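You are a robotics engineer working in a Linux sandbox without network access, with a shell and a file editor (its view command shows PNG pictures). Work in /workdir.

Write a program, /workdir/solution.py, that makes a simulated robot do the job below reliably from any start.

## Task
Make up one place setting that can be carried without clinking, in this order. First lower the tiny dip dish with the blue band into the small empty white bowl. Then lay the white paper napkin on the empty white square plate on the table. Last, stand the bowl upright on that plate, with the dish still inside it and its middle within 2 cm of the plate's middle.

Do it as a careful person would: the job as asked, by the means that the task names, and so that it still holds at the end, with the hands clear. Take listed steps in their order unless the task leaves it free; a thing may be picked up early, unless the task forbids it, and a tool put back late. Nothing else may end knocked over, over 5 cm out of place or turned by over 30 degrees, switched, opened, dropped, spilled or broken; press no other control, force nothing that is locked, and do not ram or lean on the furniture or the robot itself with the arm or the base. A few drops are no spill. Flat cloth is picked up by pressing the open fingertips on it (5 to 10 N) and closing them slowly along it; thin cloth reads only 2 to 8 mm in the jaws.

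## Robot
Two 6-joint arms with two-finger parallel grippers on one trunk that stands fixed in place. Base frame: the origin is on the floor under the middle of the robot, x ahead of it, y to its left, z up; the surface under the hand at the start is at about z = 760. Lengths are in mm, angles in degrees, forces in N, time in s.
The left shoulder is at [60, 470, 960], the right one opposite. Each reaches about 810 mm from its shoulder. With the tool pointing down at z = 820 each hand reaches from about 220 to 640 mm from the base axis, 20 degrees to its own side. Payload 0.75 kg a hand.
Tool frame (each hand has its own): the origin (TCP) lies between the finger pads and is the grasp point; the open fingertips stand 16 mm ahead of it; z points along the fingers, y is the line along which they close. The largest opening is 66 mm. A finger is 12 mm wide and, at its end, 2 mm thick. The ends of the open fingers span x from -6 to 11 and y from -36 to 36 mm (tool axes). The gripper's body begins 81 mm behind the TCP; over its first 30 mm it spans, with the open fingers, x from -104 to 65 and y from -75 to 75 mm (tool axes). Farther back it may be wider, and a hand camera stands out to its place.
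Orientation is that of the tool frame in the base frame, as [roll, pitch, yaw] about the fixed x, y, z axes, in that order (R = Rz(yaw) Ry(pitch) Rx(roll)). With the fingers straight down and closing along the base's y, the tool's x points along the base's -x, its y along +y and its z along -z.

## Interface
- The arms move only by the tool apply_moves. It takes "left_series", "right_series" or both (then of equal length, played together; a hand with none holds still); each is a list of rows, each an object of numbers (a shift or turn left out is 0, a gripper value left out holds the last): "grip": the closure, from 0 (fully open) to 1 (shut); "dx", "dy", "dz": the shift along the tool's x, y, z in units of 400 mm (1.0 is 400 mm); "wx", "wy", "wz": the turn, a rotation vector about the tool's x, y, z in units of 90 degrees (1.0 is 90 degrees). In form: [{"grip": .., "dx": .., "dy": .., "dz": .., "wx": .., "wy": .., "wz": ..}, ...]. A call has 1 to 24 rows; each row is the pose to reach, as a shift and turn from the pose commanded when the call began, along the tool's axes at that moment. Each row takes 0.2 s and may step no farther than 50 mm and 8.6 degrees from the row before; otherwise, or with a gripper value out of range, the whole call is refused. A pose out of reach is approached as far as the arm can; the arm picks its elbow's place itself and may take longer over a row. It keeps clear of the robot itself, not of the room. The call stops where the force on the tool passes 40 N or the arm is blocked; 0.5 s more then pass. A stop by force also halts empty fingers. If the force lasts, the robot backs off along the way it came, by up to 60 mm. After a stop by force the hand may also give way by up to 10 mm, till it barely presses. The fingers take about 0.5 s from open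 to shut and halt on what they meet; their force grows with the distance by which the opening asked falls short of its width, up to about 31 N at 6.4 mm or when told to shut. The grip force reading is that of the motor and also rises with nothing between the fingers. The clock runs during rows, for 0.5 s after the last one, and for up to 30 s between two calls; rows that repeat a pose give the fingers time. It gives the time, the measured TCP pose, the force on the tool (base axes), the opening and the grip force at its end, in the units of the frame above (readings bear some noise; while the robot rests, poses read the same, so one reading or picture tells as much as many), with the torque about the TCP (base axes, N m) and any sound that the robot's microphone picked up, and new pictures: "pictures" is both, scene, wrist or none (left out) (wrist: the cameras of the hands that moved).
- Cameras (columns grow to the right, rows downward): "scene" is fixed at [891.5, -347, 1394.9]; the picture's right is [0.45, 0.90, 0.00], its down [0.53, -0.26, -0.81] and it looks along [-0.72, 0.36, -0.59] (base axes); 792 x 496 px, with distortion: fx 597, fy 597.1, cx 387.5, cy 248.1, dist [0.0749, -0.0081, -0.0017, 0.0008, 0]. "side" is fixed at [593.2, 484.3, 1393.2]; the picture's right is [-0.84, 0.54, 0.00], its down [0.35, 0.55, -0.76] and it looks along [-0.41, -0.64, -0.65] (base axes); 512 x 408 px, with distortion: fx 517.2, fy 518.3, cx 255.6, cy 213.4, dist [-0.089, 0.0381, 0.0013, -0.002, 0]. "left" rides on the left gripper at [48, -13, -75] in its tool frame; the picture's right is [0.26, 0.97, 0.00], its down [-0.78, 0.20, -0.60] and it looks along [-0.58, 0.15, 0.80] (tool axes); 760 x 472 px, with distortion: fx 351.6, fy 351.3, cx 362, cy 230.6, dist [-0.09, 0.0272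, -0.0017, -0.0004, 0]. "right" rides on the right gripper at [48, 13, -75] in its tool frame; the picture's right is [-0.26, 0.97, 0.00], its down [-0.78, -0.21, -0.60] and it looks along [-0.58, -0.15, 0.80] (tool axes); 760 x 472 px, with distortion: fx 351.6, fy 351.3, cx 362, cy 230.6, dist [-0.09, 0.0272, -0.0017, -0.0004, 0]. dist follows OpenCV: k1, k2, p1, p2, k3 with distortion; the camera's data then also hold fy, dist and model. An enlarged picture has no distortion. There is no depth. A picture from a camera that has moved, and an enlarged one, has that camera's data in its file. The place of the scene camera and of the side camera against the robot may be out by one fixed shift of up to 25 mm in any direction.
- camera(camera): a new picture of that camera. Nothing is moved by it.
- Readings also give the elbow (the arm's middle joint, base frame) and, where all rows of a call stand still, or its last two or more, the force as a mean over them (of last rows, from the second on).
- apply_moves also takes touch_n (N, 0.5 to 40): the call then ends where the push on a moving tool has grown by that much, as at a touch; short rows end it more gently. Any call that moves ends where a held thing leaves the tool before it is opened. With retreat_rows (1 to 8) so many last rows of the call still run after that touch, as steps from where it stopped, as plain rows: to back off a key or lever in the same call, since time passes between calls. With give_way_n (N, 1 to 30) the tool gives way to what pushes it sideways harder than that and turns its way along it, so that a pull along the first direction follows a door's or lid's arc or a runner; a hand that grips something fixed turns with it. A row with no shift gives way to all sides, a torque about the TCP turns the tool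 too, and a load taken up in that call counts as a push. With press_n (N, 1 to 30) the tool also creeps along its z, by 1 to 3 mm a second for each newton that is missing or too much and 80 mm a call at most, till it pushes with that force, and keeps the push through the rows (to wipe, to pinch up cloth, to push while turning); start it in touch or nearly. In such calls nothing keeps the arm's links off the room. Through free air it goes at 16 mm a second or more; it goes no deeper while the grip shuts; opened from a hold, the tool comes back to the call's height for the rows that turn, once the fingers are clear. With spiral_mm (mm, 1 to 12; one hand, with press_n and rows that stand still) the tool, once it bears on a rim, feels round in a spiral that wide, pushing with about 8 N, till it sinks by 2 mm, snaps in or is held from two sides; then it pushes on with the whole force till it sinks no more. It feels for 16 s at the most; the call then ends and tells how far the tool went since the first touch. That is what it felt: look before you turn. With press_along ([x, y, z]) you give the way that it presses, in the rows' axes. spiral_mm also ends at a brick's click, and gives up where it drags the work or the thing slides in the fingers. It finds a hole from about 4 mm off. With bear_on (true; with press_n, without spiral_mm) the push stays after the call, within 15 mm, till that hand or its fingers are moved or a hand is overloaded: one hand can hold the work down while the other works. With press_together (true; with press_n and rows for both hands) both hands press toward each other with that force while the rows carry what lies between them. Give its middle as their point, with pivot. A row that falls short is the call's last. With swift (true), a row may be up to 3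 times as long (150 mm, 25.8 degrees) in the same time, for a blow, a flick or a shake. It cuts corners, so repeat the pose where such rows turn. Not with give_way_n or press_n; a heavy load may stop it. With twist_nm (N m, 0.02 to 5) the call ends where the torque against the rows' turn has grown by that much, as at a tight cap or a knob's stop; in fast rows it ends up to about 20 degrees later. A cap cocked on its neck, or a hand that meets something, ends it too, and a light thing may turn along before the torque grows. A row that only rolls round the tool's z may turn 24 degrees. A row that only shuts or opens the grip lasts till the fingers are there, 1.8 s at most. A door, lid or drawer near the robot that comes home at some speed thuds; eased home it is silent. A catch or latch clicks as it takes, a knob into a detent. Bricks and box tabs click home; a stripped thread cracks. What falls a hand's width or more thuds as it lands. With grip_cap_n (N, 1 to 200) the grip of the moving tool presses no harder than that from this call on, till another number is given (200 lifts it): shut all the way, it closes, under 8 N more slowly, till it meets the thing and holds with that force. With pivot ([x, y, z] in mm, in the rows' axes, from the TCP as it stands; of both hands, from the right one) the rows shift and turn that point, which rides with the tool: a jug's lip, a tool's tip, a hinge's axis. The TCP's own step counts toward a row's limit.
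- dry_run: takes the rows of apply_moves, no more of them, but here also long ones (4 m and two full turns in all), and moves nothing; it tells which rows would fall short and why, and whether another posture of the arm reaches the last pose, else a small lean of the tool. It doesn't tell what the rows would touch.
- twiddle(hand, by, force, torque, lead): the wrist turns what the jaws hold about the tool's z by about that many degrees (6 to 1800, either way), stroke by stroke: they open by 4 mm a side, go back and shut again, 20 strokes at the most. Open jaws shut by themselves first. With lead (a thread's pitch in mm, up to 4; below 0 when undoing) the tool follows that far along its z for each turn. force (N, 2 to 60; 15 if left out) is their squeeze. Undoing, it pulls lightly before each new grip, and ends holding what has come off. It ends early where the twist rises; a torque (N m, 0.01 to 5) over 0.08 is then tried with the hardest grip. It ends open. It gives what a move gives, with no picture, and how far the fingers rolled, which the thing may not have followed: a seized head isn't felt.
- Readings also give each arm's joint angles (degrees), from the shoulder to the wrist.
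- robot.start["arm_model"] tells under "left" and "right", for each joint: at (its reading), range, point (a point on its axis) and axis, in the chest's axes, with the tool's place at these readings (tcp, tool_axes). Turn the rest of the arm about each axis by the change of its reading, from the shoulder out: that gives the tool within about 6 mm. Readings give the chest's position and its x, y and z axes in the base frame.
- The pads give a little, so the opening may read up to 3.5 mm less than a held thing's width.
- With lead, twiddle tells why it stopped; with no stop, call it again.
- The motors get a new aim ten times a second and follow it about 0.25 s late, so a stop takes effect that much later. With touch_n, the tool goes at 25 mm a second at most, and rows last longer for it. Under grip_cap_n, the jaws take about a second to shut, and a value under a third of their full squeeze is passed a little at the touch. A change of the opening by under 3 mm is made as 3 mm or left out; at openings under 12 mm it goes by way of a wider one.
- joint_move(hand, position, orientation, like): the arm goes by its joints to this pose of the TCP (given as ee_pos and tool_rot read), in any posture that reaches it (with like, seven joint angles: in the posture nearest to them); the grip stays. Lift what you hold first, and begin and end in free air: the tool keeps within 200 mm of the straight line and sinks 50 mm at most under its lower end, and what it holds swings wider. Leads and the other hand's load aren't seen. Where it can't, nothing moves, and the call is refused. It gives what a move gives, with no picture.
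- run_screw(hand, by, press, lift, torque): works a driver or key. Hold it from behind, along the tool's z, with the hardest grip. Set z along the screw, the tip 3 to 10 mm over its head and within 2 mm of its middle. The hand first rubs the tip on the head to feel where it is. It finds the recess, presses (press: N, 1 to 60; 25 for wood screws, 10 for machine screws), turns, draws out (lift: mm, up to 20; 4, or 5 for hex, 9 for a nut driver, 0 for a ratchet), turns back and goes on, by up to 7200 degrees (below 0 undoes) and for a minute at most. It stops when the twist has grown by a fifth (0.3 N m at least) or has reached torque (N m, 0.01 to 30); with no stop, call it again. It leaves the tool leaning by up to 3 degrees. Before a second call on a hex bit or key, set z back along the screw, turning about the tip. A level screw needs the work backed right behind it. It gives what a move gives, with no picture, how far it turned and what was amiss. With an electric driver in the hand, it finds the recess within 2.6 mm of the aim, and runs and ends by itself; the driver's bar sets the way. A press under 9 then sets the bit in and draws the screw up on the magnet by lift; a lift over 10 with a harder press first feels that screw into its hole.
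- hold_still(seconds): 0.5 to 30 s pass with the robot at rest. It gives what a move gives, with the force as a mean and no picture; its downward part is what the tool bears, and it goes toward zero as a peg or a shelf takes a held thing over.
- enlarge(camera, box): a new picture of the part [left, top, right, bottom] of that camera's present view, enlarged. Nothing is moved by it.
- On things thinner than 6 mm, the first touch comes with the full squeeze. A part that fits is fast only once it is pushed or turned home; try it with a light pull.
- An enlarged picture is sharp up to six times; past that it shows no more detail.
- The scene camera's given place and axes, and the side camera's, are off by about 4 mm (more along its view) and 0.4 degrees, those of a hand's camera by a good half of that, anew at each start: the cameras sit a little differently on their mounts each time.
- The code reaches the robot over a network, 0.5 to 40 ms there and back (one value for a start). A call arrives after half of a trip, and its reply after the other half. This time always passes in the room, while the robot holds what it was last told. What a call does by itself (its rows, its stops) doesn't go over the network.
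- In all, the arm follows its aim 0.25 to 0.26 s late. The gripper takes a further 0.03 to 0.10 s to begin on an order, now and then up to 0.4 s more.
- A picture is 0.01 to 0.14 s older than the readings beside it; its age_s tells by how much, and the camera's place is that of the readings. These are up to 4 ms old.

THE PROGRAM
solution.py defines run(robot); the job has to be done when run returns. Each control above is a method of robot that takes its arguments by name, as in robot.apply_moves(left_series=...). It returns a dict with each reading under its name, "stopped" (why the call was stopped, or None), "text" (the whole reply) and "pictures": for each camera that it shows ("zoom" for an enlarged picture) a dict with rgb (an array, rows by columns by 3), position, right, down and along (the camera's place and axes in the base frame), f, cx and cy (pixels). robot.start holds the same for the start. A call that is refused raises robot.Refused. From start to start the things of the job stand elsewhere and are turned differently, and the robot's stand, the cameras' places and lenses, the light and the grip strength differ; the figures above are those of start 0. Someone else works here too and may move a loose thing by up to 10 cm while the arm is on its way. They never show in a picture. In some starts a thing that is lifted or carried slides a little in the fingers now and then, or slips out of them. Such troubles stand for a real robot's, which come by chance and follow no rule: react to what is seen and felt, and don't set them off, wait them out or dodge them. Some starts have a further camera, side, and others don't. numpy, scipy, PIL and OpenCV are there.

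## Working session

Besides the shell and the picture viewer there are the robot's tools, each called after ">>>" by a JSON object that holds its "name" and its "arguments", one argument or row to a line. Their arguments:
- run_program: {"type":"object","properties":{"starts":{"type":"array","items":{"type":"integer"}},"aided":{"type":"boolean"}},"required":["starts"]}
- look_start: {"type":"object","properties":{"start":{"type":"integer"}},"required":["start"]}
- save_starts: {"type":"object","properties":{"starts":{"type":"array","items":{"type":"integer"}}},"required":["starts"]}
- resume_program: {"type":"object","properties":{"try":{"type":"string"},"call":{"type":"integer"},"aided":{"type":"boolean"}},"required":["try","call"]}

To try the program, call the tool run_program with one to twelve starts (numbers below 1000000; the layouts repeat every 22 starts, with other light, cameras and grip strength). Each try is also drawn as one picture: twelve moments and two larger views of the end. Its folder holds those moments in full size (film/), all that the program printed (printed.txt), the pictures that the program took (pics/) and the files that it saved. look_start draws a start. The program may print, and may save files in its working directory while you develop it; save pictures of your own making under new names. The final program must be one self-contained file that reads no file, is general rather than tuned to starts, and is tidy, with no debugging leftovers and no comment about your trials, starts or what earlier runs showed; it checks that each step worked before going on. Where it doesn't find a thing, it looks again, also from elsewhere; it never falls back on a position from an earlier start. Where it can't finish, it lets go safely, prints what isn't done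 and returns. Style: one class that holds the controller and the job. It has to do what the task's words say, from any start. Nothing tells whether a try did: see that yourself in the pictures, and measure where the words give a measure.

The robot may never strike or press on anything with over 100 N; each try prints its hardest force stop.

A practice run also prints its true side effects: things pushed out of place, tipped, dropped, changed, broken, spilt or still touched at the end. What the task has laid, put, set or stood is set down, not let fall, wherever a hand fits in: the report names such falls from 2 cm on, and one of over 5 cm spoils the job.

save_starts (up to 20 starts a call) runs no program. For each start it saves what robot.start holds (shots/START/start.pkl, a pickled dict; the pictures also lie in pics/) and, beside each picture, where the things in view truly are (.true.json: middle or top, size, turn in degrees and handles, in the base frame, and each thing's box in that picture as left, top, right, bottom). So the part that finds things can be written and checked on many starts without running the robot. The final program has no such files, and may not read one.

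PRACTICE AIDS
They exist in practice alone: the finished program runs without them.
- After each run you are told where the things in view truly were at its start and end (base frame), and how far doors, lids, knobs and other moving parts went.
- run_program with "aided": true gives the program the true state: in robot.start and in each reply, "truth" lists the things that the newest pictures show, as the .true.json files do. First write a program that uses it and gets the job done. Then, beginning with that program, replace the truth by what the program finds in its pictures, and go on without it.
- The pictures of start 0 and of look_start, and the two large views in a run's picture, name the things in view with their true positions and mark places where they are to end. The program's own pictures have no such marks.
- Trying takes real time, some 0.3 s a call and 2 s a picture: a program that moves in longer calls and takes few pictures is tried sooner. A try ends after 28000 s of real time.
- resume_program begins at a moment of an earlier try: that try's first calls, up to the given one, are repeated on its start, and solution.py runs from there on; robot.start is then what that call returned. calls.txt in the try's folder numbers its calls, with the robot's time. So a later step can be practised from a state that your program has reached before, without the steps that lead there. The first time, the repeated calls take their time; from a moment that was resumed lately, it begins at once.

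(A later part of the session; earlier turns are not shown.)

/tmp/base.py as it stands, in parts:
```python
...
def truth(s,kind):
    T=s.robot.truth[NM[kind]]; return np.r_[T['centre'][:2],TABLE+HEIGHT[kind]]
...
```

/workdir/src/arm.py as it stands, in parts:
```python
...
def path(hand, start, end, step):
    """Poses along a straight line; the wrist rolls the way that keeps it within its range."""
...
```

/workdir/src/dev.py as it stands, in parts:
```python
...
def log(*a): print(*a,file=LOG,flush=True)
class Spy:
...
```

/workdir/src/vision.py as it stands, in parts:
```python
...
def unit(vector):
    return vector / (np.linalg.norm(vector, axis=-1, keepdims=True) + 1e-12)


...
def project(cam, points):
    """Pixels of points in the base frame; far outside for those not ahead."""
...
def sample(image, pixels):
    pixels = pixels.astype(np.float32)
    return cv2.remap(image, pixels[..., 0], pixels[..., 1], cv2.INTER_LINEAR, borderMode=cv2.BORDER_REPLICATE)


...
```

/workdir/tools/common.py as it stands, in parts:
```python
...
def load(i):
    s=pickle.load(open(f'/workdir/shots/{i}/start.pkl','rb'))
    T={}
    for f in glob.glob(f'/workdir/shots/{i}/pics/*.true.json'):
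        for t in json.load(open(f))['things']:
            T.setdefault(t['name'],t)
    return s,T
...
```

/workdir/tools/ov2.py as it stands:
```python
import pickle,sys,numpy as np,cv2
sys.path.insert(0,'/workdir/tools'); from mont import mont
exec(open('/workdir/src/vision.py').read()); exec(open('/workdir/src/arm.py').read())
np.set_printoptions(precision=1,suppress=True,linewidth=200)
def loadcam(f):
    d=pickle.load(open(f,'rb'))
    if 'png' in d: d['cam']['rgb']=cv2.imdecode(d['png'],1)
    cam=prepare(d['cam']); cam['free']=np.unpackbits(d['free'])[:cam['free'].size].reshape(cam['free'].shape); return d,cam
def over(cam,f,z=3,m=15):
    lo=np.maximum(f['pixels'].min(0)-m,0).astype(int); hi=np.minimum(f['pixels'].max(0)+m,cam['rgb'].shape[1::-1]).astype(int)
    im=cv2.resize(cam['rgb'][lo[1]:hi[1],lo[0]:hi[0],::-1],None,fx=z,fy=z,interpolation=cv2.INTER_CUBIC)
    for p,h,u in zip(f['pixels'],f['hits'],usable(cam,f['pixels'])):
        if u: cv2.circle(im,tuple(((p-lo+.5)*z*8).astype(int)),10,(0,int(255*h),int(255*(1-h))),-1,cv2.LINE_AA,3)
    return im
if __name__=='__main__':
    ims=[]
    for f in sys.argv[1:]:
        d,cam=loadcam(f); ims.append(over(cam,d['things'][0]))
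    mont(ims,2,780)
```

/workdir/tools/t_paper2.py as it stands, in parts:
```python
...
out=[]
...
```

```bash
cd /workdir && python3 - <<'E'
import pickle,re,numpy as np,glob
for d in sorted(glob.glob('/workdir/runs/032*')):
    L=open(d+'/log.txt').read().split('\n'); out=[]
    for i,l in enumerate(L):
        if 'rim_in_fingers' in l and re.match(r'\s*\d+_[lr]_dish',L[i-1]) and float(l.split()[-1])>15:
            p=pickle.load(open(d+'/'+L[i-1].split()[0]+'.pkl','rb')); t=p['truth']['dip dish']
            h=p['pose'][0]-p['things'][0]['middle']
            nxt='THICK' if 'far apart' in L[i+1] else L[i+2].split()[-1][:5]
            out.append('az%d d%s tilt%d %s'%((np.degrees(np.arctan2(h[1],h[0]))-t['yaw'])%360,re.findall(r'[\d.]+',l)[1],np.degrees(np.arccos(-p['pose'][1][2,2])),nxt))
    print(d[-12:],' | '.join(out))
E
```

```text
032_start100 az99 d13.8 tilt13 2.9
032_start101 az317 d11.6 tilt13 THICK | az5 d10.3 tilt13 2.4
032_start102 az218 d13.2 tilt19 THICK | az237 d12.6 tilt20 2.2
032_start103 az137 d10.9 tilt14 () | az134 d13.6 tilt13 THICK | az75 d14.4 tilt13 3.3
032_start104 az121 d12.8 tilt13 THICK | az81 d12.2 tilt13 THICK | az142 d11.9 tilt13 THICK | az140 d10. tilt13 THICK | az77 d12.4 tilt13 8.7
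032_start105 az265 d12.8 tilt13 2.2
032_start106 az10 d13.3 tilt13 3.1 | az12 d11.9 tilt13 2.2
/032_start14 az225 d12.6 tilt33 5.0
s/032_start6 az308 d11.7 tilt13 THICK | az241 d12.4 tilt13 2.8
s/032_start7 az50 d11. tilt13 THICK | az109 d15.1 tilt13 THICK | az5 d15.8 tilt13 THICK | az110 d12. tilt13 THICK | az46 d12.5 tilt13 8.6
```

```bash
cd /workdir && sed -n 30,38p runs/032_start7/calls.txt; grep -n "\[.*recover" runs/032_start7/log.txt | head -2; grep -n "\[.*recover" runs/032_start104/log.txt | head -1;  sed -n 12,20p runs/032_start104/calls.txt; cat src/exp_rel.py | head -40; grep "held" runs/032_start104/log.txt | head -3;  grep "held" runs/032_start100/log.txt | head -3
```

```text
30 57.0 s camera
31 59.0 s apply_moves
32 59.0 s camera
33 60.8 s apply_moves
34 61.7 s apply_moves
35 63.5 s apply_moves
36 63.5 s camera
37 67.4 s apply_moves
38 68.5 s apply_moves
35:[37 t67] right recover 
47:[54 t91] right recover 
22:[18 t40] left recover 
12 26.4 s camera
13 28.6 s apply_moves
14 28.6 s camera
15 30.0 s apply_moves
16 31.7 s apply_moves
17 31.7 s camera
18 40.1 s apply_moves
19 41.2 s apply_moves
20 42.9 s apply_moves

SETS={'A':(10,4,10.5,(6,6,10,10,10)),'B':(4,4,8.5,(7,7,7,7)),'C':(0,4,6,(7,7,7,7)),'D':(-3,3,3,(8,8,8,8))}
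def lower_dish(self):
    lean,far,deep,opens=SETS[PICK]
    bowl, here = self.place["bowl"], self.held_place()
    over = bowl + UP * (HEIGHT["dish"] + 15)
    self.carry(np.r_[self.held_place()[:2], over[2]], over, lean=lean)
    def tr(tag):
        self.robot.camera(camera=self.hand); T=self.robot.truth; d,b=T['dip dish'],T['small bowl']; h=unit(level(bowl-SHOULDER[self.hand])); e=np.array(d['centre'])-b['centre']
        log('##',PICK,tag,'far %.0f side %.0f z %.0f tilt %s bowl'%(e@h,e@np.cross(UP,h),e[2],d.get('tilt')),b['centre'],b.get('tilt'))
    for height, reach in ((15, 25), (0, 5)):
        seen = glimpse(self.look_at_held(), "bowl", bowl, np.eye(3), reach)
        if seen is None: return False
        self.place["bowl"] = bowl = seen["middle"]
        seat = bowl + unit(level(bowl - SHOULDER[self.hand])) * far - UP * deep
        if height:
            self.carry(seat + UP * 45, seat + UP * height, lean=lean, step=6)
    tr('above')
    position, axes = self.holding(seat, lean)
    self.move(position, axes, step=3, free=False); tr('down ')
    self.held=None; self.grip(*opens); tr('open ')
    position, axes = self.pose()
    self.move(position - axes[:, 2] * 34, step=5, free=False); tr('out  ')
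    return True
Dev.lower_dish=lower_dish
def run(robot):
    global PICK
    x=[t for t in robot.start['truth'] if t['name']=='small bowl'][0]['centre']
    PICK=ORDER[int(x[0])%len(ORDER)]
    s=CUR[0]=Dev(Spy(robot)); s.lost={'dish','bowl'}; s.survey()
    for _ in range(3):
        try:
            s.hand_for('dish','bowl'); s.find('bowl'); s.mark('bowl'); s.take(s.find('dish')); s.has_moved('bowl'); s.lower_dish(); break
        except RuntimeError: s.recover()
    s.use('left'); s.travel(np.array([250,330,1150.]),tool_axes('left',np.array([0,-1.,0]),0),66); s.move(np.array([250,330,1200.]),tool_axes('left',np.array([1.,0,0]),75))
    held [ 0.5 38.7 19. ] [  0.6  38.  -92.5] gf 24.6
    held [-0.1 38.7 20.2] [  1.8  37.8 -92.6] gf 25.1
    held [ 0.3 38.3 20.5] [  1.8  37.4 -92.7] gf 25.5
    held [ 6.  40.2 14.4] [  0.4  23.8 -97.1] gf 26.5
    held [ 6.1 38.7 13.6] [  0.   23.8 -97.1] gf 26.4
    held [ 5.9 38.7 13.5] [ -0.4  24.2 -97. ] gf 27.2
```

```bash
cd /workdir && cat > src/exp_close.py <<'E'

def run(robot):
    sp=Spy(robot); R=robot.start
    hand='right' if R['right_grip_width']<40 else 'left'
    def grip(*ws,**k):
        r=sp.apply_moves(**{hand+'_series':[{'grip':float(1-w/66)} for w in ws]},**k); return r
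    Z=[0]*6
    for name,ws,k in [('direct',Z,{}),('steps',[16,12,8]+Z,{}),('direct',Z,{}),('12',[12]+Z,{}),('slow',[16,12,12,8,8,8,4.5,4.5,4.5]+Z,{}),('direct',Z,{}),('cap10',Z,{'grip_cap_n':10}),('lift cap',Z,{'grip_cap_n':200})]:
        r=grip(*ws,**k); c=sp.camera(camera=hand); t=sp.truth['dip dish']
        cv2.imwrite('c%02d.jpg'%sp.n,c['pictures'][hand]['rgb'][:,:,::-1])
        print(name,'w',r[hand+'_grip_width'],'gf',r[hand+'_gripper_force'],'F',r[hand+'_wrist_force'],t['centre'],t.get('tilt'),r[hand+'_ee_pos'])
        if name!='cap10': grip(24,24,24)
E
cat src/vision.py src/arm.py src/job.py src/dev.py src/exp_close.py > solution.py
```

```text
(no output)
```

>>> {"name": "resume_program", "arguments": {
  "try": "032_start7",
  "call": 36,
  "aided": true
}}

```text
start 7: the program ran to its end; ended at 92 s after 23 calls; force stops 0; side effects: none; picture: runs/033_start7/film.png
truly, at the start (base frame, mm): dip dish middle [512.0, -120.0, 775.0], turned 138.0 degrees; small bowl middle [390.0, 131.0, 788.0], turned -135.0 degrees; paper napkin middle [390.0, -340.0, 761.0], its own corners [[329.0, -305.0, 760.0], [349.0, -397.0, 760.0], [445.0, -379.0, 760.0], [427.0, -286.0, 761.0]], 100% lying open; plate at the table edge middle [308.0, -102.0, 770.0], turned 65.0 degrees; wrapper roller handle middle [259.0, 270.0, 817.0], turned to -0.0 degrees (shut 0.0, open 30.0); dough disc middle [412.0, 328.0, 765.0]; wrapper roller middle [241.0, 394.0, 780.0], turned to 0.0 degrees (shut 0.0, open 360.0)
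truly, at the end (base frame, mm): dip dish middle [518.0, -118.0, 775.0], turned 139.0 degrees; small bowl middle [371.0, 74.0, 788.0], turned -131.0 degrees; paper napkin middle [390.0, -340.0, 761.0], its own corners [[329.0, -305.0, 760.0], [349.0, -397.0, 760.0], [445.0, -379.0, 760.0], [427.0, -286.0, 761.0]], 100% lying open; plate at the table edge middle [308.0, -102.0, 770.0], turned 65.0 degrees; wrapper roller middle [241.0, 394.0, 780.0], turned to 0.0 degrees (shut 0.0, open 360.0); wrapper roller swivel middle [226.0, 529.0, 781.0], turned to 0.0 degrees (shut 0.0, open 360.0); dough disc middle [347.0, 405.0, 765.0]; wrapper roller handle middle [259.0, 270.0, 817.0], turned to -0.0 degrees (shut 0.0, open 30.0); dumpling middle [705.0, -334.0, 774.0]; dough disc middle [412.0, 328.0, 765.0]; dumpling middle [743.0, -328.0, 773.0]; flour bowl middle [727.0, 133.0, 790.0], turned -90.0 degrees; dumpling middle [782.0, -332.0, 773.0]; dumpling middle [714.0, -407.0, 773.0]; dumpling middle [748.0, -394.0, 773.0]; dumpling middle [819.0, -320.0, 775.0]
truly, parts that move: wrapper roller handle turns from 0 (shut) to 30 (open) degrees: -0 at the start, -0 to -0 on the way, -0 at the end; wrapper roller turns from 0 (shut) to 360 (open) degrees: 0 at the start, 0 to 0 on the way, 0 at the end; wrapper roller swivel turns from 0 (shut) to 360 (open) degrees: 0 at the start, 0 to 0 on the way, 0 at the end
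direct w 9.3 gf 19.9 F [-7.4, -5.6, 4.6] [517.0, -119.0, 775.0] 1 [473.8, -114.3, 790.9]
steps w 8.9 gf 19.6 F [-2.7, -1.7, 3.4] [518.0, -118.0, 775.0] 0 [475.4, -112.8, 790.7]
direct w 9.1 gf 20.3 F [-8.4, -7.1, 2.4] [518.0, -118.0, 775.0] 0 [475.5, -114.0, 790.6]
12 w 9.1 gf 19.6 F [-1.7, -2.3, 3.8] [518.0, -118.0, 775.0] 0 [475.2, -113.7, 790.6]
slow w 9.3 gf 19.8 F [-1.0, -2.5, 3.5] [518.0, -118.0, 775.0] 0 [475.5, -114.1, 790.3]
direct w 9.3 gf 19.4 F [-1.7, -1.7, 4.4] [518.0, -118.0, 775.0] 0 [475.0, -113.3, 790.2]
cap10 w 10.1 gf 9.6 F [-1.6, -1.4, 3.6] [518.0, -118.0, 775.0] 1 [475.1, -113.7, 789.9]
lift cap w 9.5 gf 19.3 F [-1.9, -1.4, 4.0] [518.0, -118.0, 775.0] 0 [475.1, -113.6, 790.0]
```

>>> {"name": "resume_program", "arguments": {
  "try": "032_start104",
  "call": 17,
  "aided": true
}}

```text
start 104: the program ran to its end; ended at 64 s after 23 calls; force stops 0; side effects: none; picture: runs/034_start104/film.png
truly, at the start (base frame, mm): dip dish middle [601.0, 98.0, 775.0], turned 24.0 degrees; small bowl middle [445.0, 108.0, 788.0], turned -27.0 degrees; paper napkin middle [440.0, -290.0, 761.0], its own corners [[379.0, -255.0, 760.0], [399.0, -347.0, 760.0], [495.0, -329.0, 760.0], [477.0, -236.0, 761.0]], 100% lying open; plate at the table edge middle [386.0, -115.0, 770.0], turned 2.0 degrees; wrapper roller handle middle [309.0, 320.0, 817.0], turned to -0.0 degrees (shut 0.0, open 30.0); dough disc middle [462.0, 378.0, 765.0]; wrapper roller middle [291.0, 444.0, 780.0], turned to 0.0 degrees (shut 0.0, open 360.0); dough disc middle [397.0, 455.0, 765.0]
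truly, at the end (base frame, mm): dip dish middle [602.0, 98.0, 775.0], turned 25.0 degrees; small bowl middle [445.0, 108.0, 788.0], turned -27.0 degrees; paper napkin middle [440.0, -290.0, 761.0], its own corners [[379.0, -255.0, 760.0], [399.0, -347.0, 760.0], [495.0, -329.0, 760.0], [477.0, -236.0, 761.0]], 100% lying open; plate at the table edge middle [386.0, -115.0, 770.0], turned 2.0 degrees; flour bowl middle [777.0, 183.0, 790.0], turned -90.0 degrees; dough disc middle [462.0, 378.0, 765.0]; wrapper roller handle middle [309.0, 320.0, 817.0], turned to -0.0 degrees (shut 0.0, open 30.0); chopsticks middle [510.0, -610.0, 764.0], turned -2.0 degrees; dough piece middle [672.0, 476.0, 772.0]; dough disc middle [397.0, 455.0, 765.0]; dough piece middle [704.0, 484.0, 771.0]; teaspoon middle [550.0, -530.0, 767.0], turned -10.0 degrees; dough piece middle [817.0, 430.0, 772.0]; dough piece middle [602.0, 521.0, 772.0]; dough piece middle [679.0, 512.0, 771.0]; dough piece middle [848.0, 426.0, 773.0]
truly, parts that move: wrapper roller handle turns from 0 (shut) to 30 (open) degrees: -0 at the start, -0 to -0 on the way, -0 at the end; wrapper roller turns from 0 (shut) to 360 (open) degrees: 0 at the start, 0 to 0 on the way, 0 at the end; wrapper roller swivel turns from 0 (shut) to 360 (open) degrees: 0 at the start, 0 to 0 on the way, 0 at the end
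direct w 9.8 gf 24.8 F [-4.4, 1.9, 4.8] [603.0, 97.0, 775.0] 0 [564.6, 111.6, 789.8]
steps w 10.0 gf 23.3 F [-0.5, -0.2, 4.8] [602.0, 97.0, 775.0] 0 [564.8, 111.7, 789.5]
direct w 10.1 gf 24.8 F [-1.2, 0.8, 4.9] [602.0, 97.0, 775.0] 0 [564.9, 111.8, 789.3]
12 w 10.2 gf 25.2 F [-2.8, 0.4, 4.0] [602.0, 97.0, 775.0] 0 [565.0, 112.1, 788.7]
slow w 10.3 gf 22.8 F [6.1, -3.9, 4.3] [602.0, 98.0, 775.0] 0 [565.2, 112.2, 788.5]
direct w 10.3 gf 24.9 F [-14.9, 9.5, 2.6] [603.0, 98.0, 775.0] 0 [565.3, 112.1, 788.7]
cap10 w 11.0 gf 10.4 F [6.3, -4.4, 4.3] [602.0, 98.0, 775.0] 1 [565.2, 112.3, 788.1]
lift cap w 10.5 gf 21.1 F [5.5, -4.7, 4.2] [602.0, 98.0, 775.0] 0 [565.3, 112.2, 788.2]
```

```bash
cd /workdir && sed -n 15,19p runs/032_start100/calls.txt; cat > src/exp_close.py <<'E'

def run(robot):
    sp=Spy(robot); R=robot.start
    hand='right' if R['right_grip_width']<40 else 'left'
    def grip(*ws,dz=0):
        return sp.apply_moves(**{hand+'_series':[{'grip':float(1-w/66),'dz':dz/400} for w in ws]})
    out=[]
    for dz in [0,-6,-2,-2,-2,-2,8,2,2,2,2,2,2,2]:
        grip(20,20,dz=dz); r=grip(*[0]*6)
        out.append('z%.1f w%.1f'%(r[hand+'_ee_pos'][2],r[hand+'_grip_width'])); grip(20,20,20)
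    print(' | '.join(out))
E
cat src/vision.py src/arm.py src/job.py src/dev.py src/exp_close.py > solution.py
```

```text
15 29.7 s apply_moves
16 31.4 s apply_moves
17 31.4 s camera
18 35.0 s apply_moves
19 36.8 s apply_moves
```

>>> {"name": "resume_program", "arguments": {
  "try": "032_start104",
  "call": 17
}}

```text
start 104: the program ran to its end; ended at 89 s after 42 calls; force stops 0; side effects: vinegar dish is still touched; picture: runs/035_start104/film.png
truly, at the start (base frame, mm): dip dish middle [601.0, 98.0, 775.0], turned 24.0 degrees; small bowl middle [445.0, 108.0, 788.0], turned -27.0 degrees; paper napkin middle [440.0, -290.0, 761.0], its own corners [[379.0, -255.0, 760.0], [399.0, -347.0, 760.0], [495.0, -329.0, 760.0], [477.0, -236.0, 761.0]], 100% lying open; plate at the table edge middle [386.0, -115.0, 770.0], turned 2.0 degrees; wrapper roller handle middle [309.0, 320.0, 817.0], turned to -0.0 degrees (shut 0.0, open 30.0); dough disc middle [462.0, 378.0, 765.0]; wrapper roller middle [291.0, 444.0, 780.0], turned to 0.0 degrees (shut 0.0, open 360.0); dough disc middle [397.0, 455.0, 765.0]
truly, at the end (base frame, mm): dip dish middle [604.0, 98.0, 775.0], turned 31.0 degrees; small bowl middle [445.0, 108.0, 788.0], turned -27.0 degrees; paper napkin middle [440.0, -290.0, 761.0], its own corners [[379.0, -255.0, 760.0], [399.0, -347.0, 760.0], [495.0, -329.0, 760.0], [477.0, -236.0, 761.0]], 100% lying open; plate at the table edge middle [386.0, -115.0, 770.0], turned 2.0 degrees; flour bowl middle [777.0, 183.0, 790.0], turned -90.0 degrees; dough disc middle [462.0, 378.0, 765.0]; wrapper roller handle middle [309.0, 320.0, 817.0], turned to -0.0 degrees (shut 0.0, open 30.0); chopsticks middle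 [510.0, -610.0, 764.0], turned -2.0 degrees; dough piece middle [672.0, 476.0, 772.0]; dough disc middle [397.0, 455.0, 765.0]; dough piece middle [704.0, 484.0, 771.0]; teaspoon middle [550.0, -530.0, 767.0], turned -10.0 degrees; dough piece middle [817.0, 430.0, 772.0]; dough piece middle [602.0, 521.0, 772.0]; dough piece middle [679.0, 512.0, 771.0]; dough piece middle [848.0, 426.0, 773.0]
truly, parts that move: wrapper roller handle turns from 0 (shut) to 30 (open) degrees: -0 at the start, -0 to -0 on the way, -0 at the end; wrapper roller turns from 0 (shut) to 360 (open) degrees: 0 at the start, 0 to 0 on the way, 0 at the end
z789.7 w9.9 | z789.2 w10.1 | z788.9 w10.2 | z789.3 w9.8 | z789.9 w9.6 | z789.4 w9.8 | z795.8 w8.4 | z795.6 w2.6 | z792.0 w7.8 | z791.8 w7.8 | z789.6 w9.2 | z788.3 w9.6 | z786.7 w10.3 | z784.8 w10.4
```

>>> {"name": "resume_program", "arguments": {
  "try": "032_start100",
  "call": 17
}}

```text
start 100: the program ran to its end; ended at 89 s after 42 calls; force stops 0; side effects: none; picture: runs/036_start100/film.png
truly, at the start (base frame, mm): dip dish middle [614.0, 108.0, 775.0], turned 48.0 degrees; small bowl middle [373.0, 120.0, 788.0], turned -84.0 degrees; paper napkin middle [440.0, -240.0, 761.0], its own corners [[379.0, -205.0, 760.0], [399.0, -297.0, 760.0], [495.0, -279.0, 760.0], [477.0, -186.0, 761.0]], 100% lying open; plate at the table edge middle [420.0, -50.0, 770.0], turned -90.0 degrees; wrapper roller handle middle [309.0, 370.0, 817.0], turned to -0.0 degrees (shut 0.0, open 30.0); dough disc middle [462.0, 428.0, 765.0]; wrapper roller middle [291.0, 494.0, 780.0], turned to 0.0 degrees (shut 0.0, open 360.0); dough disc middle [397.0, 505.0, 765.0]
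truly, at the end (base frame, mm): dip dish middle [618.0, 110.0, 775.0], turned 60.0 degrees; small bowl middle [373.0, 120.0, 788.0], turned -84.0 degrees; paper napkin middle [440.0, -240.0, 761.0], its own corners [[379.0, -205.0, 760.0], [399.0, -297.0, 760.0], [495.0, -279.0, 760.0], [477.0, -186.0, 761.0]], 100% lying open; plate at the table edge middle [420.0, -50.0, 770.0], turned -90.0 degrees; flour bowl middle [777.0, 233.0, 790.0], turned -90.0 degrees; dough disc middle [462.0, 428.0, 765.0]; chopsticks middle [510.0, -560.0, 764.0], turned -2.0 degrees; wrapper roller handle middle [309.0, 370.0, 817.0], turned to -0.0 degrees (shut 0.0, open 30.0); teaspoon middle [550.0, -480.0, 767.0], turned -10.0 degrees; dumpling middle [755.0, -234.0, 774.0]; dough piece middle [672.0, 526.0, 772.0]; dumpling middle [793.0, -228.0, 773.0]; dough disc middle [397.0, 505.0, 765.0]; dough piece middle [817.0, 480.0, 772.0]; dough piece middle [704.0, 534.0, 771.0]; dough piece middle [848.0, 476.0, 773.0]
truly, parts that move: wrapper roller handle turns from 0 (shut) to 30 (open) degrees: -0 at the start, -0 to -0 on the way, -0 at the end; wrapper roller turns from 0 (shut) to 360 (open) degrees: 0 at the start, 0 to 0 on the way, 0 at the end; wrapper roller swivel turns from 0 (shut) to 360 (open) degrees: 0 at the start, 0 to 0 on the way, 0 at the end
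z794.4 w2.1 | z793.1 w2.4 | z793.4 w2.2 | z793.9 w2.2 | z793.8 w2.2 | z793.8 w2.2 | z797.3 w2.0 | z797.0 w2.0 | z795.3 w2.1 | z794.9 w2.1 | z790.2 w7.1 | z789.8 w7.3 | z787.7 w8.3 | z786.3 w9.1
```

```bash
cd /workdir && cat > tools/fing0.py <<'E'
import pickle,glob
exec(open('/workdir/tools/ov2.py').read().split("def loadcam")[0])
def load(n,hand):
    d=pickle.load(open(f'/workdir/shots/{n}/start.pkl','rb')); cam=dict(d['pictures'][hand])
    ax=Rotation.from_euler('xyz',d[hand+'_tool_rot'],degrees=True).as_matrix(); p=np.array(d[hand+'_ee_pos'])
    for k in('right','down','along'): cam[k]=ax.T@np.array(cam[k])
    cam['position']=ax.T@(np.array(cam['position'])-p)
    return cam,d[hand+'_grip_width']
if __name__=='__main__':
    for hand in('left','right'):
        C=[load(n,hand) for n in range(40)]
        for k in('position','along','f'): v=np.array([c[k] for c,_ in C]); print(hand,k,np.round(v.mean(0),2).tolist(),np.round(v.std(0),3).tolist())
        print(np.unique([w for _,w in C]))
    ims=[]
    for n,hand in((0,'right'),(3,'right'),(5,'left'),(12,'left')):
        cam,w=load(n,hand); im=cam['rgb'][:,:,::-1].copy()
        for s in(1,-1):
            for x in(-6,6): cv2.circle(im,tuple(project(cam,[x,s*33,16])[0].astype(int)),2,(0,0,255),-1)
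        ims.append(im[60:400,100:660])
    cv2.imwrite('view/a.png',np.vstack([np.hstack(ims[:2]),np.hstack(ims[2:])]))
E
python3 tools/fing0.py
```

```text
left position [47.55, -12.78, -75.05] [0.802, 0.775, 0.158]
left along [-0.58, 0.15, 0.8] [0.001, 0.001, 0.001]
left f 351.6 0.0
[65.9 66.  66.1]
right position [47.71, 12.64, -75.47] [0.275, 0.172, 0.34]
right along [-0.58, -0.15, 0.8] [0.001, 0.001, 0.001]
right f 351.6 0.0
[65.9 66.  66.1]
```

View /workdir/view/a.png

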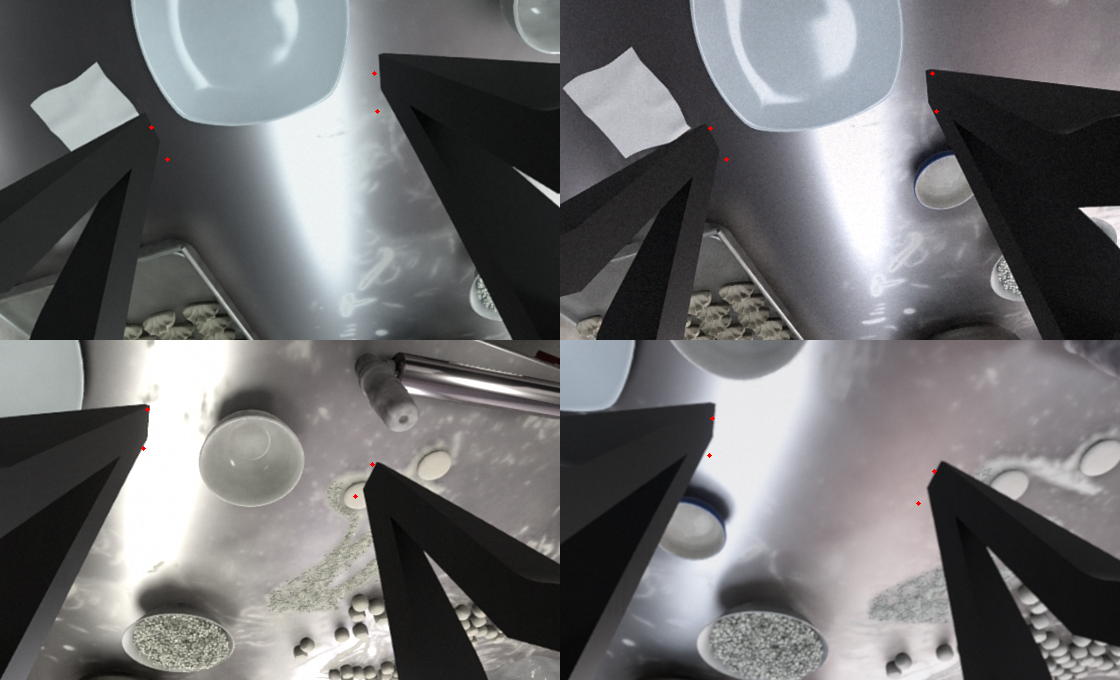

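```bash
cd /workdir && cat > tools/fing1.py <<'E'
import sys; sys.path.insert(0,'/workdir/tools')
from fing0 import *
from scipy.optimize import least_squares
data=[]
for n in range(40):
    for hand in('left','right'):
        cam,w=load(n,hand); g=cam['rgb'].astype(np.float32).mean(2)
        cam['position']=np.array([47.7,-12.7 if hand=='left' else 12.7,-75.3])
        data.append((cam,{b:np.log(cv2.GaussianBlur(g,(0,0),b)+20) for b in(1,3)}))
def edges(m):
    c=np.array([[m[0],0,-20],[m[1],0,m[7]],[m[2],0,m[7]],[m[3],m[4],m[7]],[m[5],m[6],-20]])
    P=[];T=[]
    for a,b,k in((0,1,14),(1,2,5),(3,4,14)):
        s=np.linspace(0.12,0.88,k)[:,None]; P.append(c[a]+(c[b]-c[a])*s); T.append(np.tile(unit(c[b]-c[a]),(k,1)))
    P=np.vstack(P)+[0,33,0];T=np.vstack(T); M=np.array([1,-1,1])
    return np.vstack([P,P*M]),np.vstack([T,-T*M])
def normals(cam,P,T):
    t=unit(project(cam,P+T)-project(cam,P)); return t[:,::-1]*[1,-1]
def search(cam,im,m):
    P,T=edges(m); N=normals(cam,P,T); best=np.zeros(3)
    G=np.stack(np.meshgrid(*[np.arange(-8,9.)]*3),-1).reshape(-1,3)
    for step,b in((1.25,3),(0.25,1)):
        S=best+G*step; px=project(cam,(P[None]-S[:,None]).reshape(-1,3)).reshape(len(S),-1,2)
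        c=sample(im[b],px+N*b)-sample(im[b],px-N*b); sc=(c/(np.abs(c)+0.3)).mean(1); best=S[sc.argmax()]
    return best,sc.max()
m=np.array([-14,-4,7.5,7.5,2,13,13,16.])
if __name__=='__main__':
  for it in range(4):
    R=[search(c,im,m) for c,im in data]; S=np.array([r[0] for r in R]); obs=[]
    for (cam,im),s in zip(data,S):
        P,T=edges(m); px=project(cam,P-s); N=normals(cam,P,T); st=np.arange(-(14,8,4,3)[it],(14,8,4,3)[it],.25)
        L=px[:,None]+N[:,None]*st[:,None]; c=sample(im[1],L+N[:,None])-sample(im[1],L-N[:,None])
        obs.append((px+N*st[c.argmax(1)][:,None],N,np.clip(c.max(1)/0.2,0,1)))
    def res(v):
        P,_=edges(v[:8]); Sh=v[8:].reshape(-1,3)
        return np.r_[np.concatenate([((project(c,P-s)-o)*N).sum(1)*w for (c,_),s,(o,N,w) in zip(data,Sh,obs)]),Sh.ravel()/3]
    r=least_squares(res,np.r_[m,S.ravel()],loss='soft_l1',max_nfev=15); m=r.x[:8]; Sh=r.x[8:].reshape(-1,3)
    print(np.round(m,2).tolist(),'med res %.2f'%np.median(np.abs(r.fun)),'mean',Sh.mean(0),'std',Sh.std(0),'score',np.sort([r[1] for r in R])[[0,5,40]].round(2).tolist(),'d',np.abs(S-Sh).max(0))
  ims=[]
  for i in np.argsort([r[1] for r in R])[[0,1,40,60]]:
    cam=data[i][0]; im=np.clip(255*(cam['rgb'][:,:,::-1]/255)**.6,0,255).astype(np.uint8).copy()
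    for p in project(cam,edges(m)[0]-S[i]): cv2.circle(im,tuple((p*8).astype(int)),9,(0,0,255),-1,cv2.LINE_AA,3)
    ims.append(im[60:400,100:660])
  cv2.imwrite('view/a.png',np.vstack([np.hstack(ims[:2]),np.hstack(ims[2:])]))
E
time python3 tools/fing1.py
```

```text
[-7.42, -1.51, -45.17, 9.24, -0.15, 16.58, 13.89, 15.59] med res 0.46 mean [-0.   0.3  0.7] std [1.8 1.6 2.1] score [0.23999999463558197, 0.25999999046325684, 0.33000001311302185] d [3.6 1.  4.4]
[-7.57, -1.47, -3.77, 9.09, 0.6, 16.25, 14.82, 14.36] med res 0.39 mean [-0.   0.3  0.5] std [1.9 1.6 2.6] score [0.33000001311302185, 0.4000000059604645, 0.47999998927116394] d [0.3 0.2 1. ]
[-6.62, -0.37, 11.42, 9.48, -0.37, 16.78, 13.91, 14.73] med res 0.37 mean [-0.1  0.8  1.2] std [2.1 1.8 4.1] score [0.28999999165534973, 0.3100000023841858, 0.4099999964237213] d [1.  0.3 2.8]
[-7.67, -1.52, -37.93, 8.65, 0.62, 15.97, 15.14, 15.05] med res 0.41 mean [-0.   0.3 -0.1] std [1.8 1.6 2. ] score [0.4300000071525574, 0.46000000834465027, 0.5600000023841858] d [1.  0.2 1.8]
real	0m54.455s
user	1m13.454s
sys	0m1.357s
```

View /workdir/view/a.png

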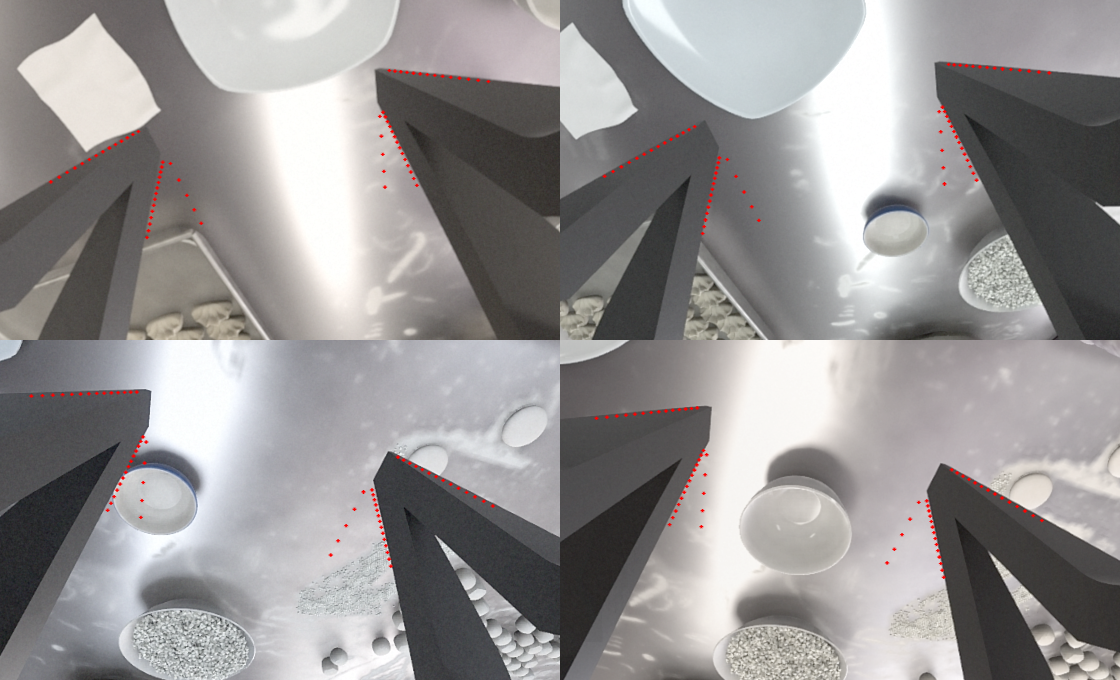

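```bash
cd /workdir && python3 - <<'E'
s=open('tools/fing1.py').read()
s=s.replace("c=np.array([[m[0],0,-20],[m[1],0,m[7]],[m[2],0,m[7]],[m[3],m[4],m[7]],[m[5],m[6],-20]])","c=np.array([[m[0],m[8],-20],[m[1],m[2],m[7]],[m[3],m[2],m[7]],[m[3],m[4],m[7]],[m[5],m[6],-20]])")
s=s.replace("m=np.array([-14,-4,7.5,7.5,2,13,13,16.])","m=np.array([-7.6,-1.5,0,8.8,0.6,16,15,15.,0])").replace("v[:8]","v[:9]").replace("v[8:]","v[9:]").replace("r.x[:8]","r.x[:9]").replace("r.x[8:]","r.x[9:]").replace("(14,8,4,3)","(6,4,3,3)").replace(".round(2).tolist(),'d'",".astype(float).round(2).tolist(),'d'")
open('tools/fing1.py','w').write(s)
E
python3 tools/fing1.py
```

```text
[-9.94, 0.55, -1.39, 9.56, 1.33, 16.16, 14.49, 11.72, 1.21] med res 0.23 mean [-0.   0.2 -0.1] std [1.8 1.6 1.9] score [0.44, 0.47, 0.57] d [0.3 0.4 0.9]
[-10.29, 0.68, -1.49, 9.65, 1.33, 16.21, 14.32, 11.45, 1.41] med res 0.23 mean [-0.   0.2 -0.1] std [1.8 1.6 1.9] score [0.47, 0.51, 0.6] d [0.2 0.1 0.9]
[-10.3, 0.71, -1.51, 9.67, 1.31, 16.21, 14.29, 11.4, 1.41] med res 0.23 mean [-0.   0.2 -0.1] std [1.8 1.6 1.9] score [0.47, 0.51, 0.6] d [0.2 0.1 0.9]
[-10.24, 0.75, -1.53, 9.69, 1.31, 16.24, 14.2, 11.33, 1.38] med res 0.23 mean [-0.   0.2 -0.1] std [1.8 1.6 1.9] score [0.47, 0.51, 0.6] d [0.2 0.1 0.9]
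```

View /workdir/view/a.png

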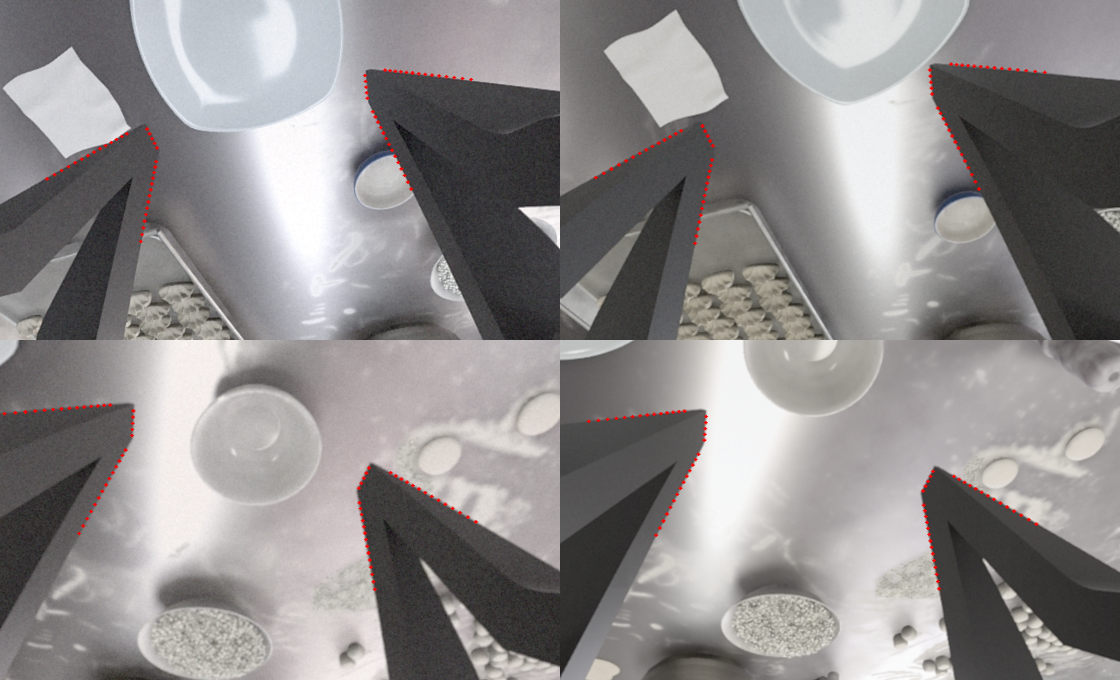

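```bash
cd /workdir && cat > tools/fing2.py <<'E'
import sys,re; sys.path.insert(0,'/workdir/tools')
from fing1 import *
m=np.array([-10.24, 0.75, -1.53, 9.69, 1.31, 16.24, 14.2, 11.33, 1.38])
def shift_of(p):
    cam=dict(p['cam']); pos,ax=p['pose']
    for k in('right','down','along'): cam[k]=ax.T@cam[k]
    cam['position']=ax.T@(cam['position']-pos); g=cv2.imdecode(p['png'],1).astype(np.float32).mean(2)
    return search(cam,{b:np.log(cv2.GaussianBlur(g,(0,0),b)+20) for b in(1,3)},m)
rows=[]
for d in sorted(glob.glob('runs/02[0-9]*')+glob.glob('runs/032*')):
    try: L=open(d+'/log.txt').read().split('\n')
    except OSError: continue
    cal={}
    for i,l in enumerate(L):
        if 'rim_in_fingers' in l and re.match(r'\s*\d+_[lr]_dish',L[i-1]) and float(l.split()[-1])>15:
            p=pickle.load(open(d+'/'+L[i-1].split()[0]+'.pkl','rb'))
            if 'png' not in p: continue
            h=p['hand']
            if h not in cal:
                ps=[q for q in (pickle.load(open(f,'rb')) for f in sorted(glob.glob(d+'/*_%s_[bnp]*.pkl'%h[0]))) if q['opening']>65][:4]
                S=np.array([shift_of(q)[0] for q in ps]); cal[h]=np.median(S,0); sp=np.ptp(S,axis=0)
            try: w=9 if 'far apart' in L[i+1] else float(L[i+2].split()[-1])
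            except ValueError: continue
            dd=float(re.findall(r'[\d.]+',l)[1])
            if w<12: rows.append((dd-cal[h][2],dd,w,d[5:],cal[h],sp))
for r in sorted(rows,key=lambda r:r[0]): print('%.1f(%.0f):%s'%(r[0],r[1],'T' if r[2]>6 else '%.1f'%r[2]),end=' ')
print('\nspread between pictures',np.median([r[5] for r in rows],0),np.max([r[5] for r in rows],0))
E
python3 tools/fing2.py
```

```text
2.3(12):2.0 7.9(13):3.2 8.2(13):2.2 8.4(15):2.2 8.7(14):2.5 9.0(12):3.4 9.2(12):3.1 9.4(15):3.5 10.3(12):3.2 11.0(13):5.0 11.7(13):2.0 11.8(15):2.1 12.1(12):2.9 12.3(14):3.2 12.3(14):2.4 12.6(14):1.9 12.6(13):2.0 12.7(14):2.0 12.9(12):2.2 12.9(13):3.2 13.2(13):3.2 13.2(16):2.4 13.3(12):T 13.3(13):3.2 13.4(14):3.8 13.9(14):2.9 13.9(12):T 14.0(13):2.2 14.0(12):2.8 14.1(14):2.9 14.1(10):2.4 14.3(13):2.2 14.3(13):3.1 14.6(13):T 14.7(16):3.1 15.2(12):3.5 15.3(14):T 15.3(12):T 15.3(14):T 15.5(14):2.6 15.9(13):T 16.1(14):T 16.1(13):T 16.1(15):T 16.1(14):3.3 16.2(14):3.1 16.3(15):2.2 17.2(16):T 17.6(15):T 17.9(13):T 18.2(10):T 18.4(11):T 18.6(11):T 19.0(14):2.9 19.4(12):T 19.4(12):T 19.6(12):T 19.9(12):T 20.1(12):T 20.4(12):T 20.6(12):T 20.8(14):3.4 21.1(13):T 21.4(14):T 22.5(15):T 23.2(16):T 
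spread between pictures [1.2 1.2 3.8] [ 5.8  7.  12.8]
```

```bash
cd /workdir && python3 - <<'E'
s=open('tools/fing2.py').read()
s=s.replace("""    cam=dict(p['cam']); pos,ax=p['pose']
    for k in('right','down','along'): cam[k]=ax.T@cam[k]
    cam['position']=ax.T@(cam['position']-pos); g=""","""    cam=data[int(p['hand']=='right')][0]; g=""")
open('tools/fing2.py','w').write(s)
E
python3 tools/fing2.py
```

```text
0.7(12):2.0 7.8(14):2.5 8.1(12):3.4 8.3(13):3.2 8.3(13):2.2 9.1(15):2.2 9.2(13):2.2 9.4(15):3.5 9.7(15):2.1 10.8(12):3.2 10.8(16):T 11.1(13):5.0 11.6(13):2.0 12.2(14):2.4 12.3(14):1.9 12.3(13):3.2 12.4(14):2.0 12.5(16):2.4 12.7(12):2.2 12.7(13):2.0 12.8(14):3.2 13.0(13):3.2 13.4(12):2.9 13.4(13):3.2 13.5(12):3.1 13.7(14):2.9 13.8(14):3.8 13.9(14):2.9 14.1(13):3.1 14.2(13):2.2 14.4(16):3.1 14.7(12):T 14.8(13):T 14.9(10):2.4 15.3(14):T 15.6(14):3.4 15.6(14):2.6 15.9(14):T 16.1(14):3.3 16.2(14):T 16.2(12):T 16.2(12):T 16.3(15):2.2 16.4(14):3.1 16.5(10):T 16.7(15):T 16.7(12):3.5 16.9(11):T 16.9(11):T 16.9(12):2.8 17.4(13):T 17.5(13):T 17.6(12):T 17.7(13):T 17.9(12):T 17.9(12):T 18.4(12):T 18.4(15):T 18.4(12):T 18.6(14):2.9 18.7(12):T 18.9(12):T 19.3(13):T 19.6(14):T 21.0(15):T 21.7(16):T 
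spread between pictures [0.2 0.  0.8] [ 5.8  6.2 13.5]
```

```bash
cd /workdir && cat > tools/fing3.py <<'E'
import sys,re; sys.path.insert(0,'/workdir/tools')
from fing1 import *
m=np.array([-10.24, 0.75, -1.53, 9.69, 1.31, 16.24, 14.2, 11.33, 1.38])
print([np.round(load(n,'left')[0]['position'],1).tolist() for n in range(6)])
N=[]; out=[]
for d in sorted(glob.glob('runs/029*')+glob.glob('runs/032*')):
    for h in('left','right'):
        R=[]
        for f in sorted(glob.glob(d+'/*_%s_*.pkl'%h[0])):
            p=pickle.load(open(f,'rb'))
            if p['opening']<12: N.append(p['pose'][1].T@(p['cam']['position']-p['pose'][0])*[1,1 if h=='right' else -1,1])
            if p['opening']>65 and len(R)<6 and (not R or p['png'].size!=last):
                last=p['png'].size; g=cv2.imdecode(p['png'],1).astype(np.float32).mean(2)
                R.append(search(data[int(h=='right')][0],{b:np.log(cv2.GaussianBlur(g,(0,0),b)+20) for b in(1,3)},m))
        if len(R)>2:
            med=np.median([r[0] for r in R],0); out+=[(np.linalg.norm(r[0]-med),r[1]) for r in R]
print('nominal',np.mean(N,0),np.std(N,0).round(2).tolist())
out=np.array(out); print(len(out),'bad',[(round(a,1),round(b,2)) for a,b in out.tolist() if a>1.6]); print(np.percentile(out[:,1],[5,25,50,75]).round(2).tolist())
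E
python3 tools/fing3.py
```

```text
[[47.9, -13.7, -74.9], [46.7, -11.5, -75.3], [48.0, -13.6, -75.3], [47.8, -14.0, -74.7], [46.6, -12.5, -75.2], [46.7, -11.7, -75.2]]
nominal [ 47.5  12.5 -75.3] [0.58, 0.5, 0.48]
161 bad [(7.2, 0.49), (7.7, 0.33), (15.9, 0.31), (9.6, 0.32), (5.7, 0.5), (1.9, 0.42), (7.5, 0.46), (2.4, 0.42), (2.0, 0.28), (12.5, 0.45), (6.5, 0.62), (6.7, 0.42), (4.8, 0.29), (7.2, 0.57), (6.6, 0.46), (9.7, 0.42), (8.0, 0.46), (7.5, 0.59), (7.3, 0.42), (9.9, 0.41), (7.3, 0.43), (7.3, 0.46), (7.4, 0.34), (6.5, 0.49), (7.0, 0.26), (8.1, 0.37)]
[0.34, 0.46, 0.53, 0.58]
```

```bash
cd /workdir && cat >> tools/fing3.py <<'E'
E
python3 - <<'E'
s=open('/workdir/tools/fing3.py').read()
s=s.replace("R.append(search(data[int(h=='right')][0],{b:np.log(cv2.GaussianBlur(g,(0,0),b)+20) for b in(1,3)},m))","R.append(search(data[int(h=='right')][0],{b:np.log(cv2.GaussianBlur(g,(0,0),b)+20) for b in(1,3)},m)+(f,h))")
s=s.replace("out+=[(np.linalg.norm(r[0]-med),r[1]) for r in R]","out+=[(np.linalg.norm(r[0]-med),r[1]) for r in R]; BAD+=[r+(med,) for r in R if np.linalg.norm(r[0]-med)>4]")
s=s.replace("N=[]; out=[]","N=[]; out=[]; BAD=[]")
s+='''
ims=[]
for S,sc,f,h,med in sorted(BAD,key=lambda r:-r[1])[:12:2]:
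    p=pickle.load(open(f,'rb')); im=np.clip(255*(cv2.imdecode(p['png'],1)[:,:,::-1]/255)**.6,0,255).astype(np.uint8).copy(); cam=data[int(h=='right')][0]
    for s_,c in((S,(0,0,255)),(med,(0,255,0))):
        for q in project(cam,edges(m)[0]-s_): cv2.circle(im,tuple((q*8).astype(int)),9,c,-1,cv2.LINE_AA,3)
    ims.append(im[90:330,130:630]); print(f,S,med)
cv2.imwrite('view/a.png',np.vstack([np.hstack(ims[i:i+2]) for i in(0,2,4)]))
'''
open('/workdir/tools/fing3.py','w').write(s)
E
python3 tools/fing3.py | tail -6
```

```text
runs/029_start18/29_r_napkin.pkl [ 0.2  2.8 -4.5] [-2.  0.  1.]
runs/029_start19/29_r_napkin.pkl [-4.  -0.8  0.8] [-6.5 -3.8  6.8]
runs/032_start106/100_r_plate.pkl [ 1.8 -1.5  3.5] [ 4.2  1.  -2. ]
runs/029_start21/40_r_plate.pkl [-3.5 -3.8  6.8] [-0.8 -1.  -0.2]
runs/032_start105/41_r_plate.pkl [-6.8 -4.  10.8] [-4.2 -1.2  4.5]
runs/029_start18/13_l_dish.pkl [ 1.2 -1.  -2.2] [ 0.2  1.5 10. ]
```

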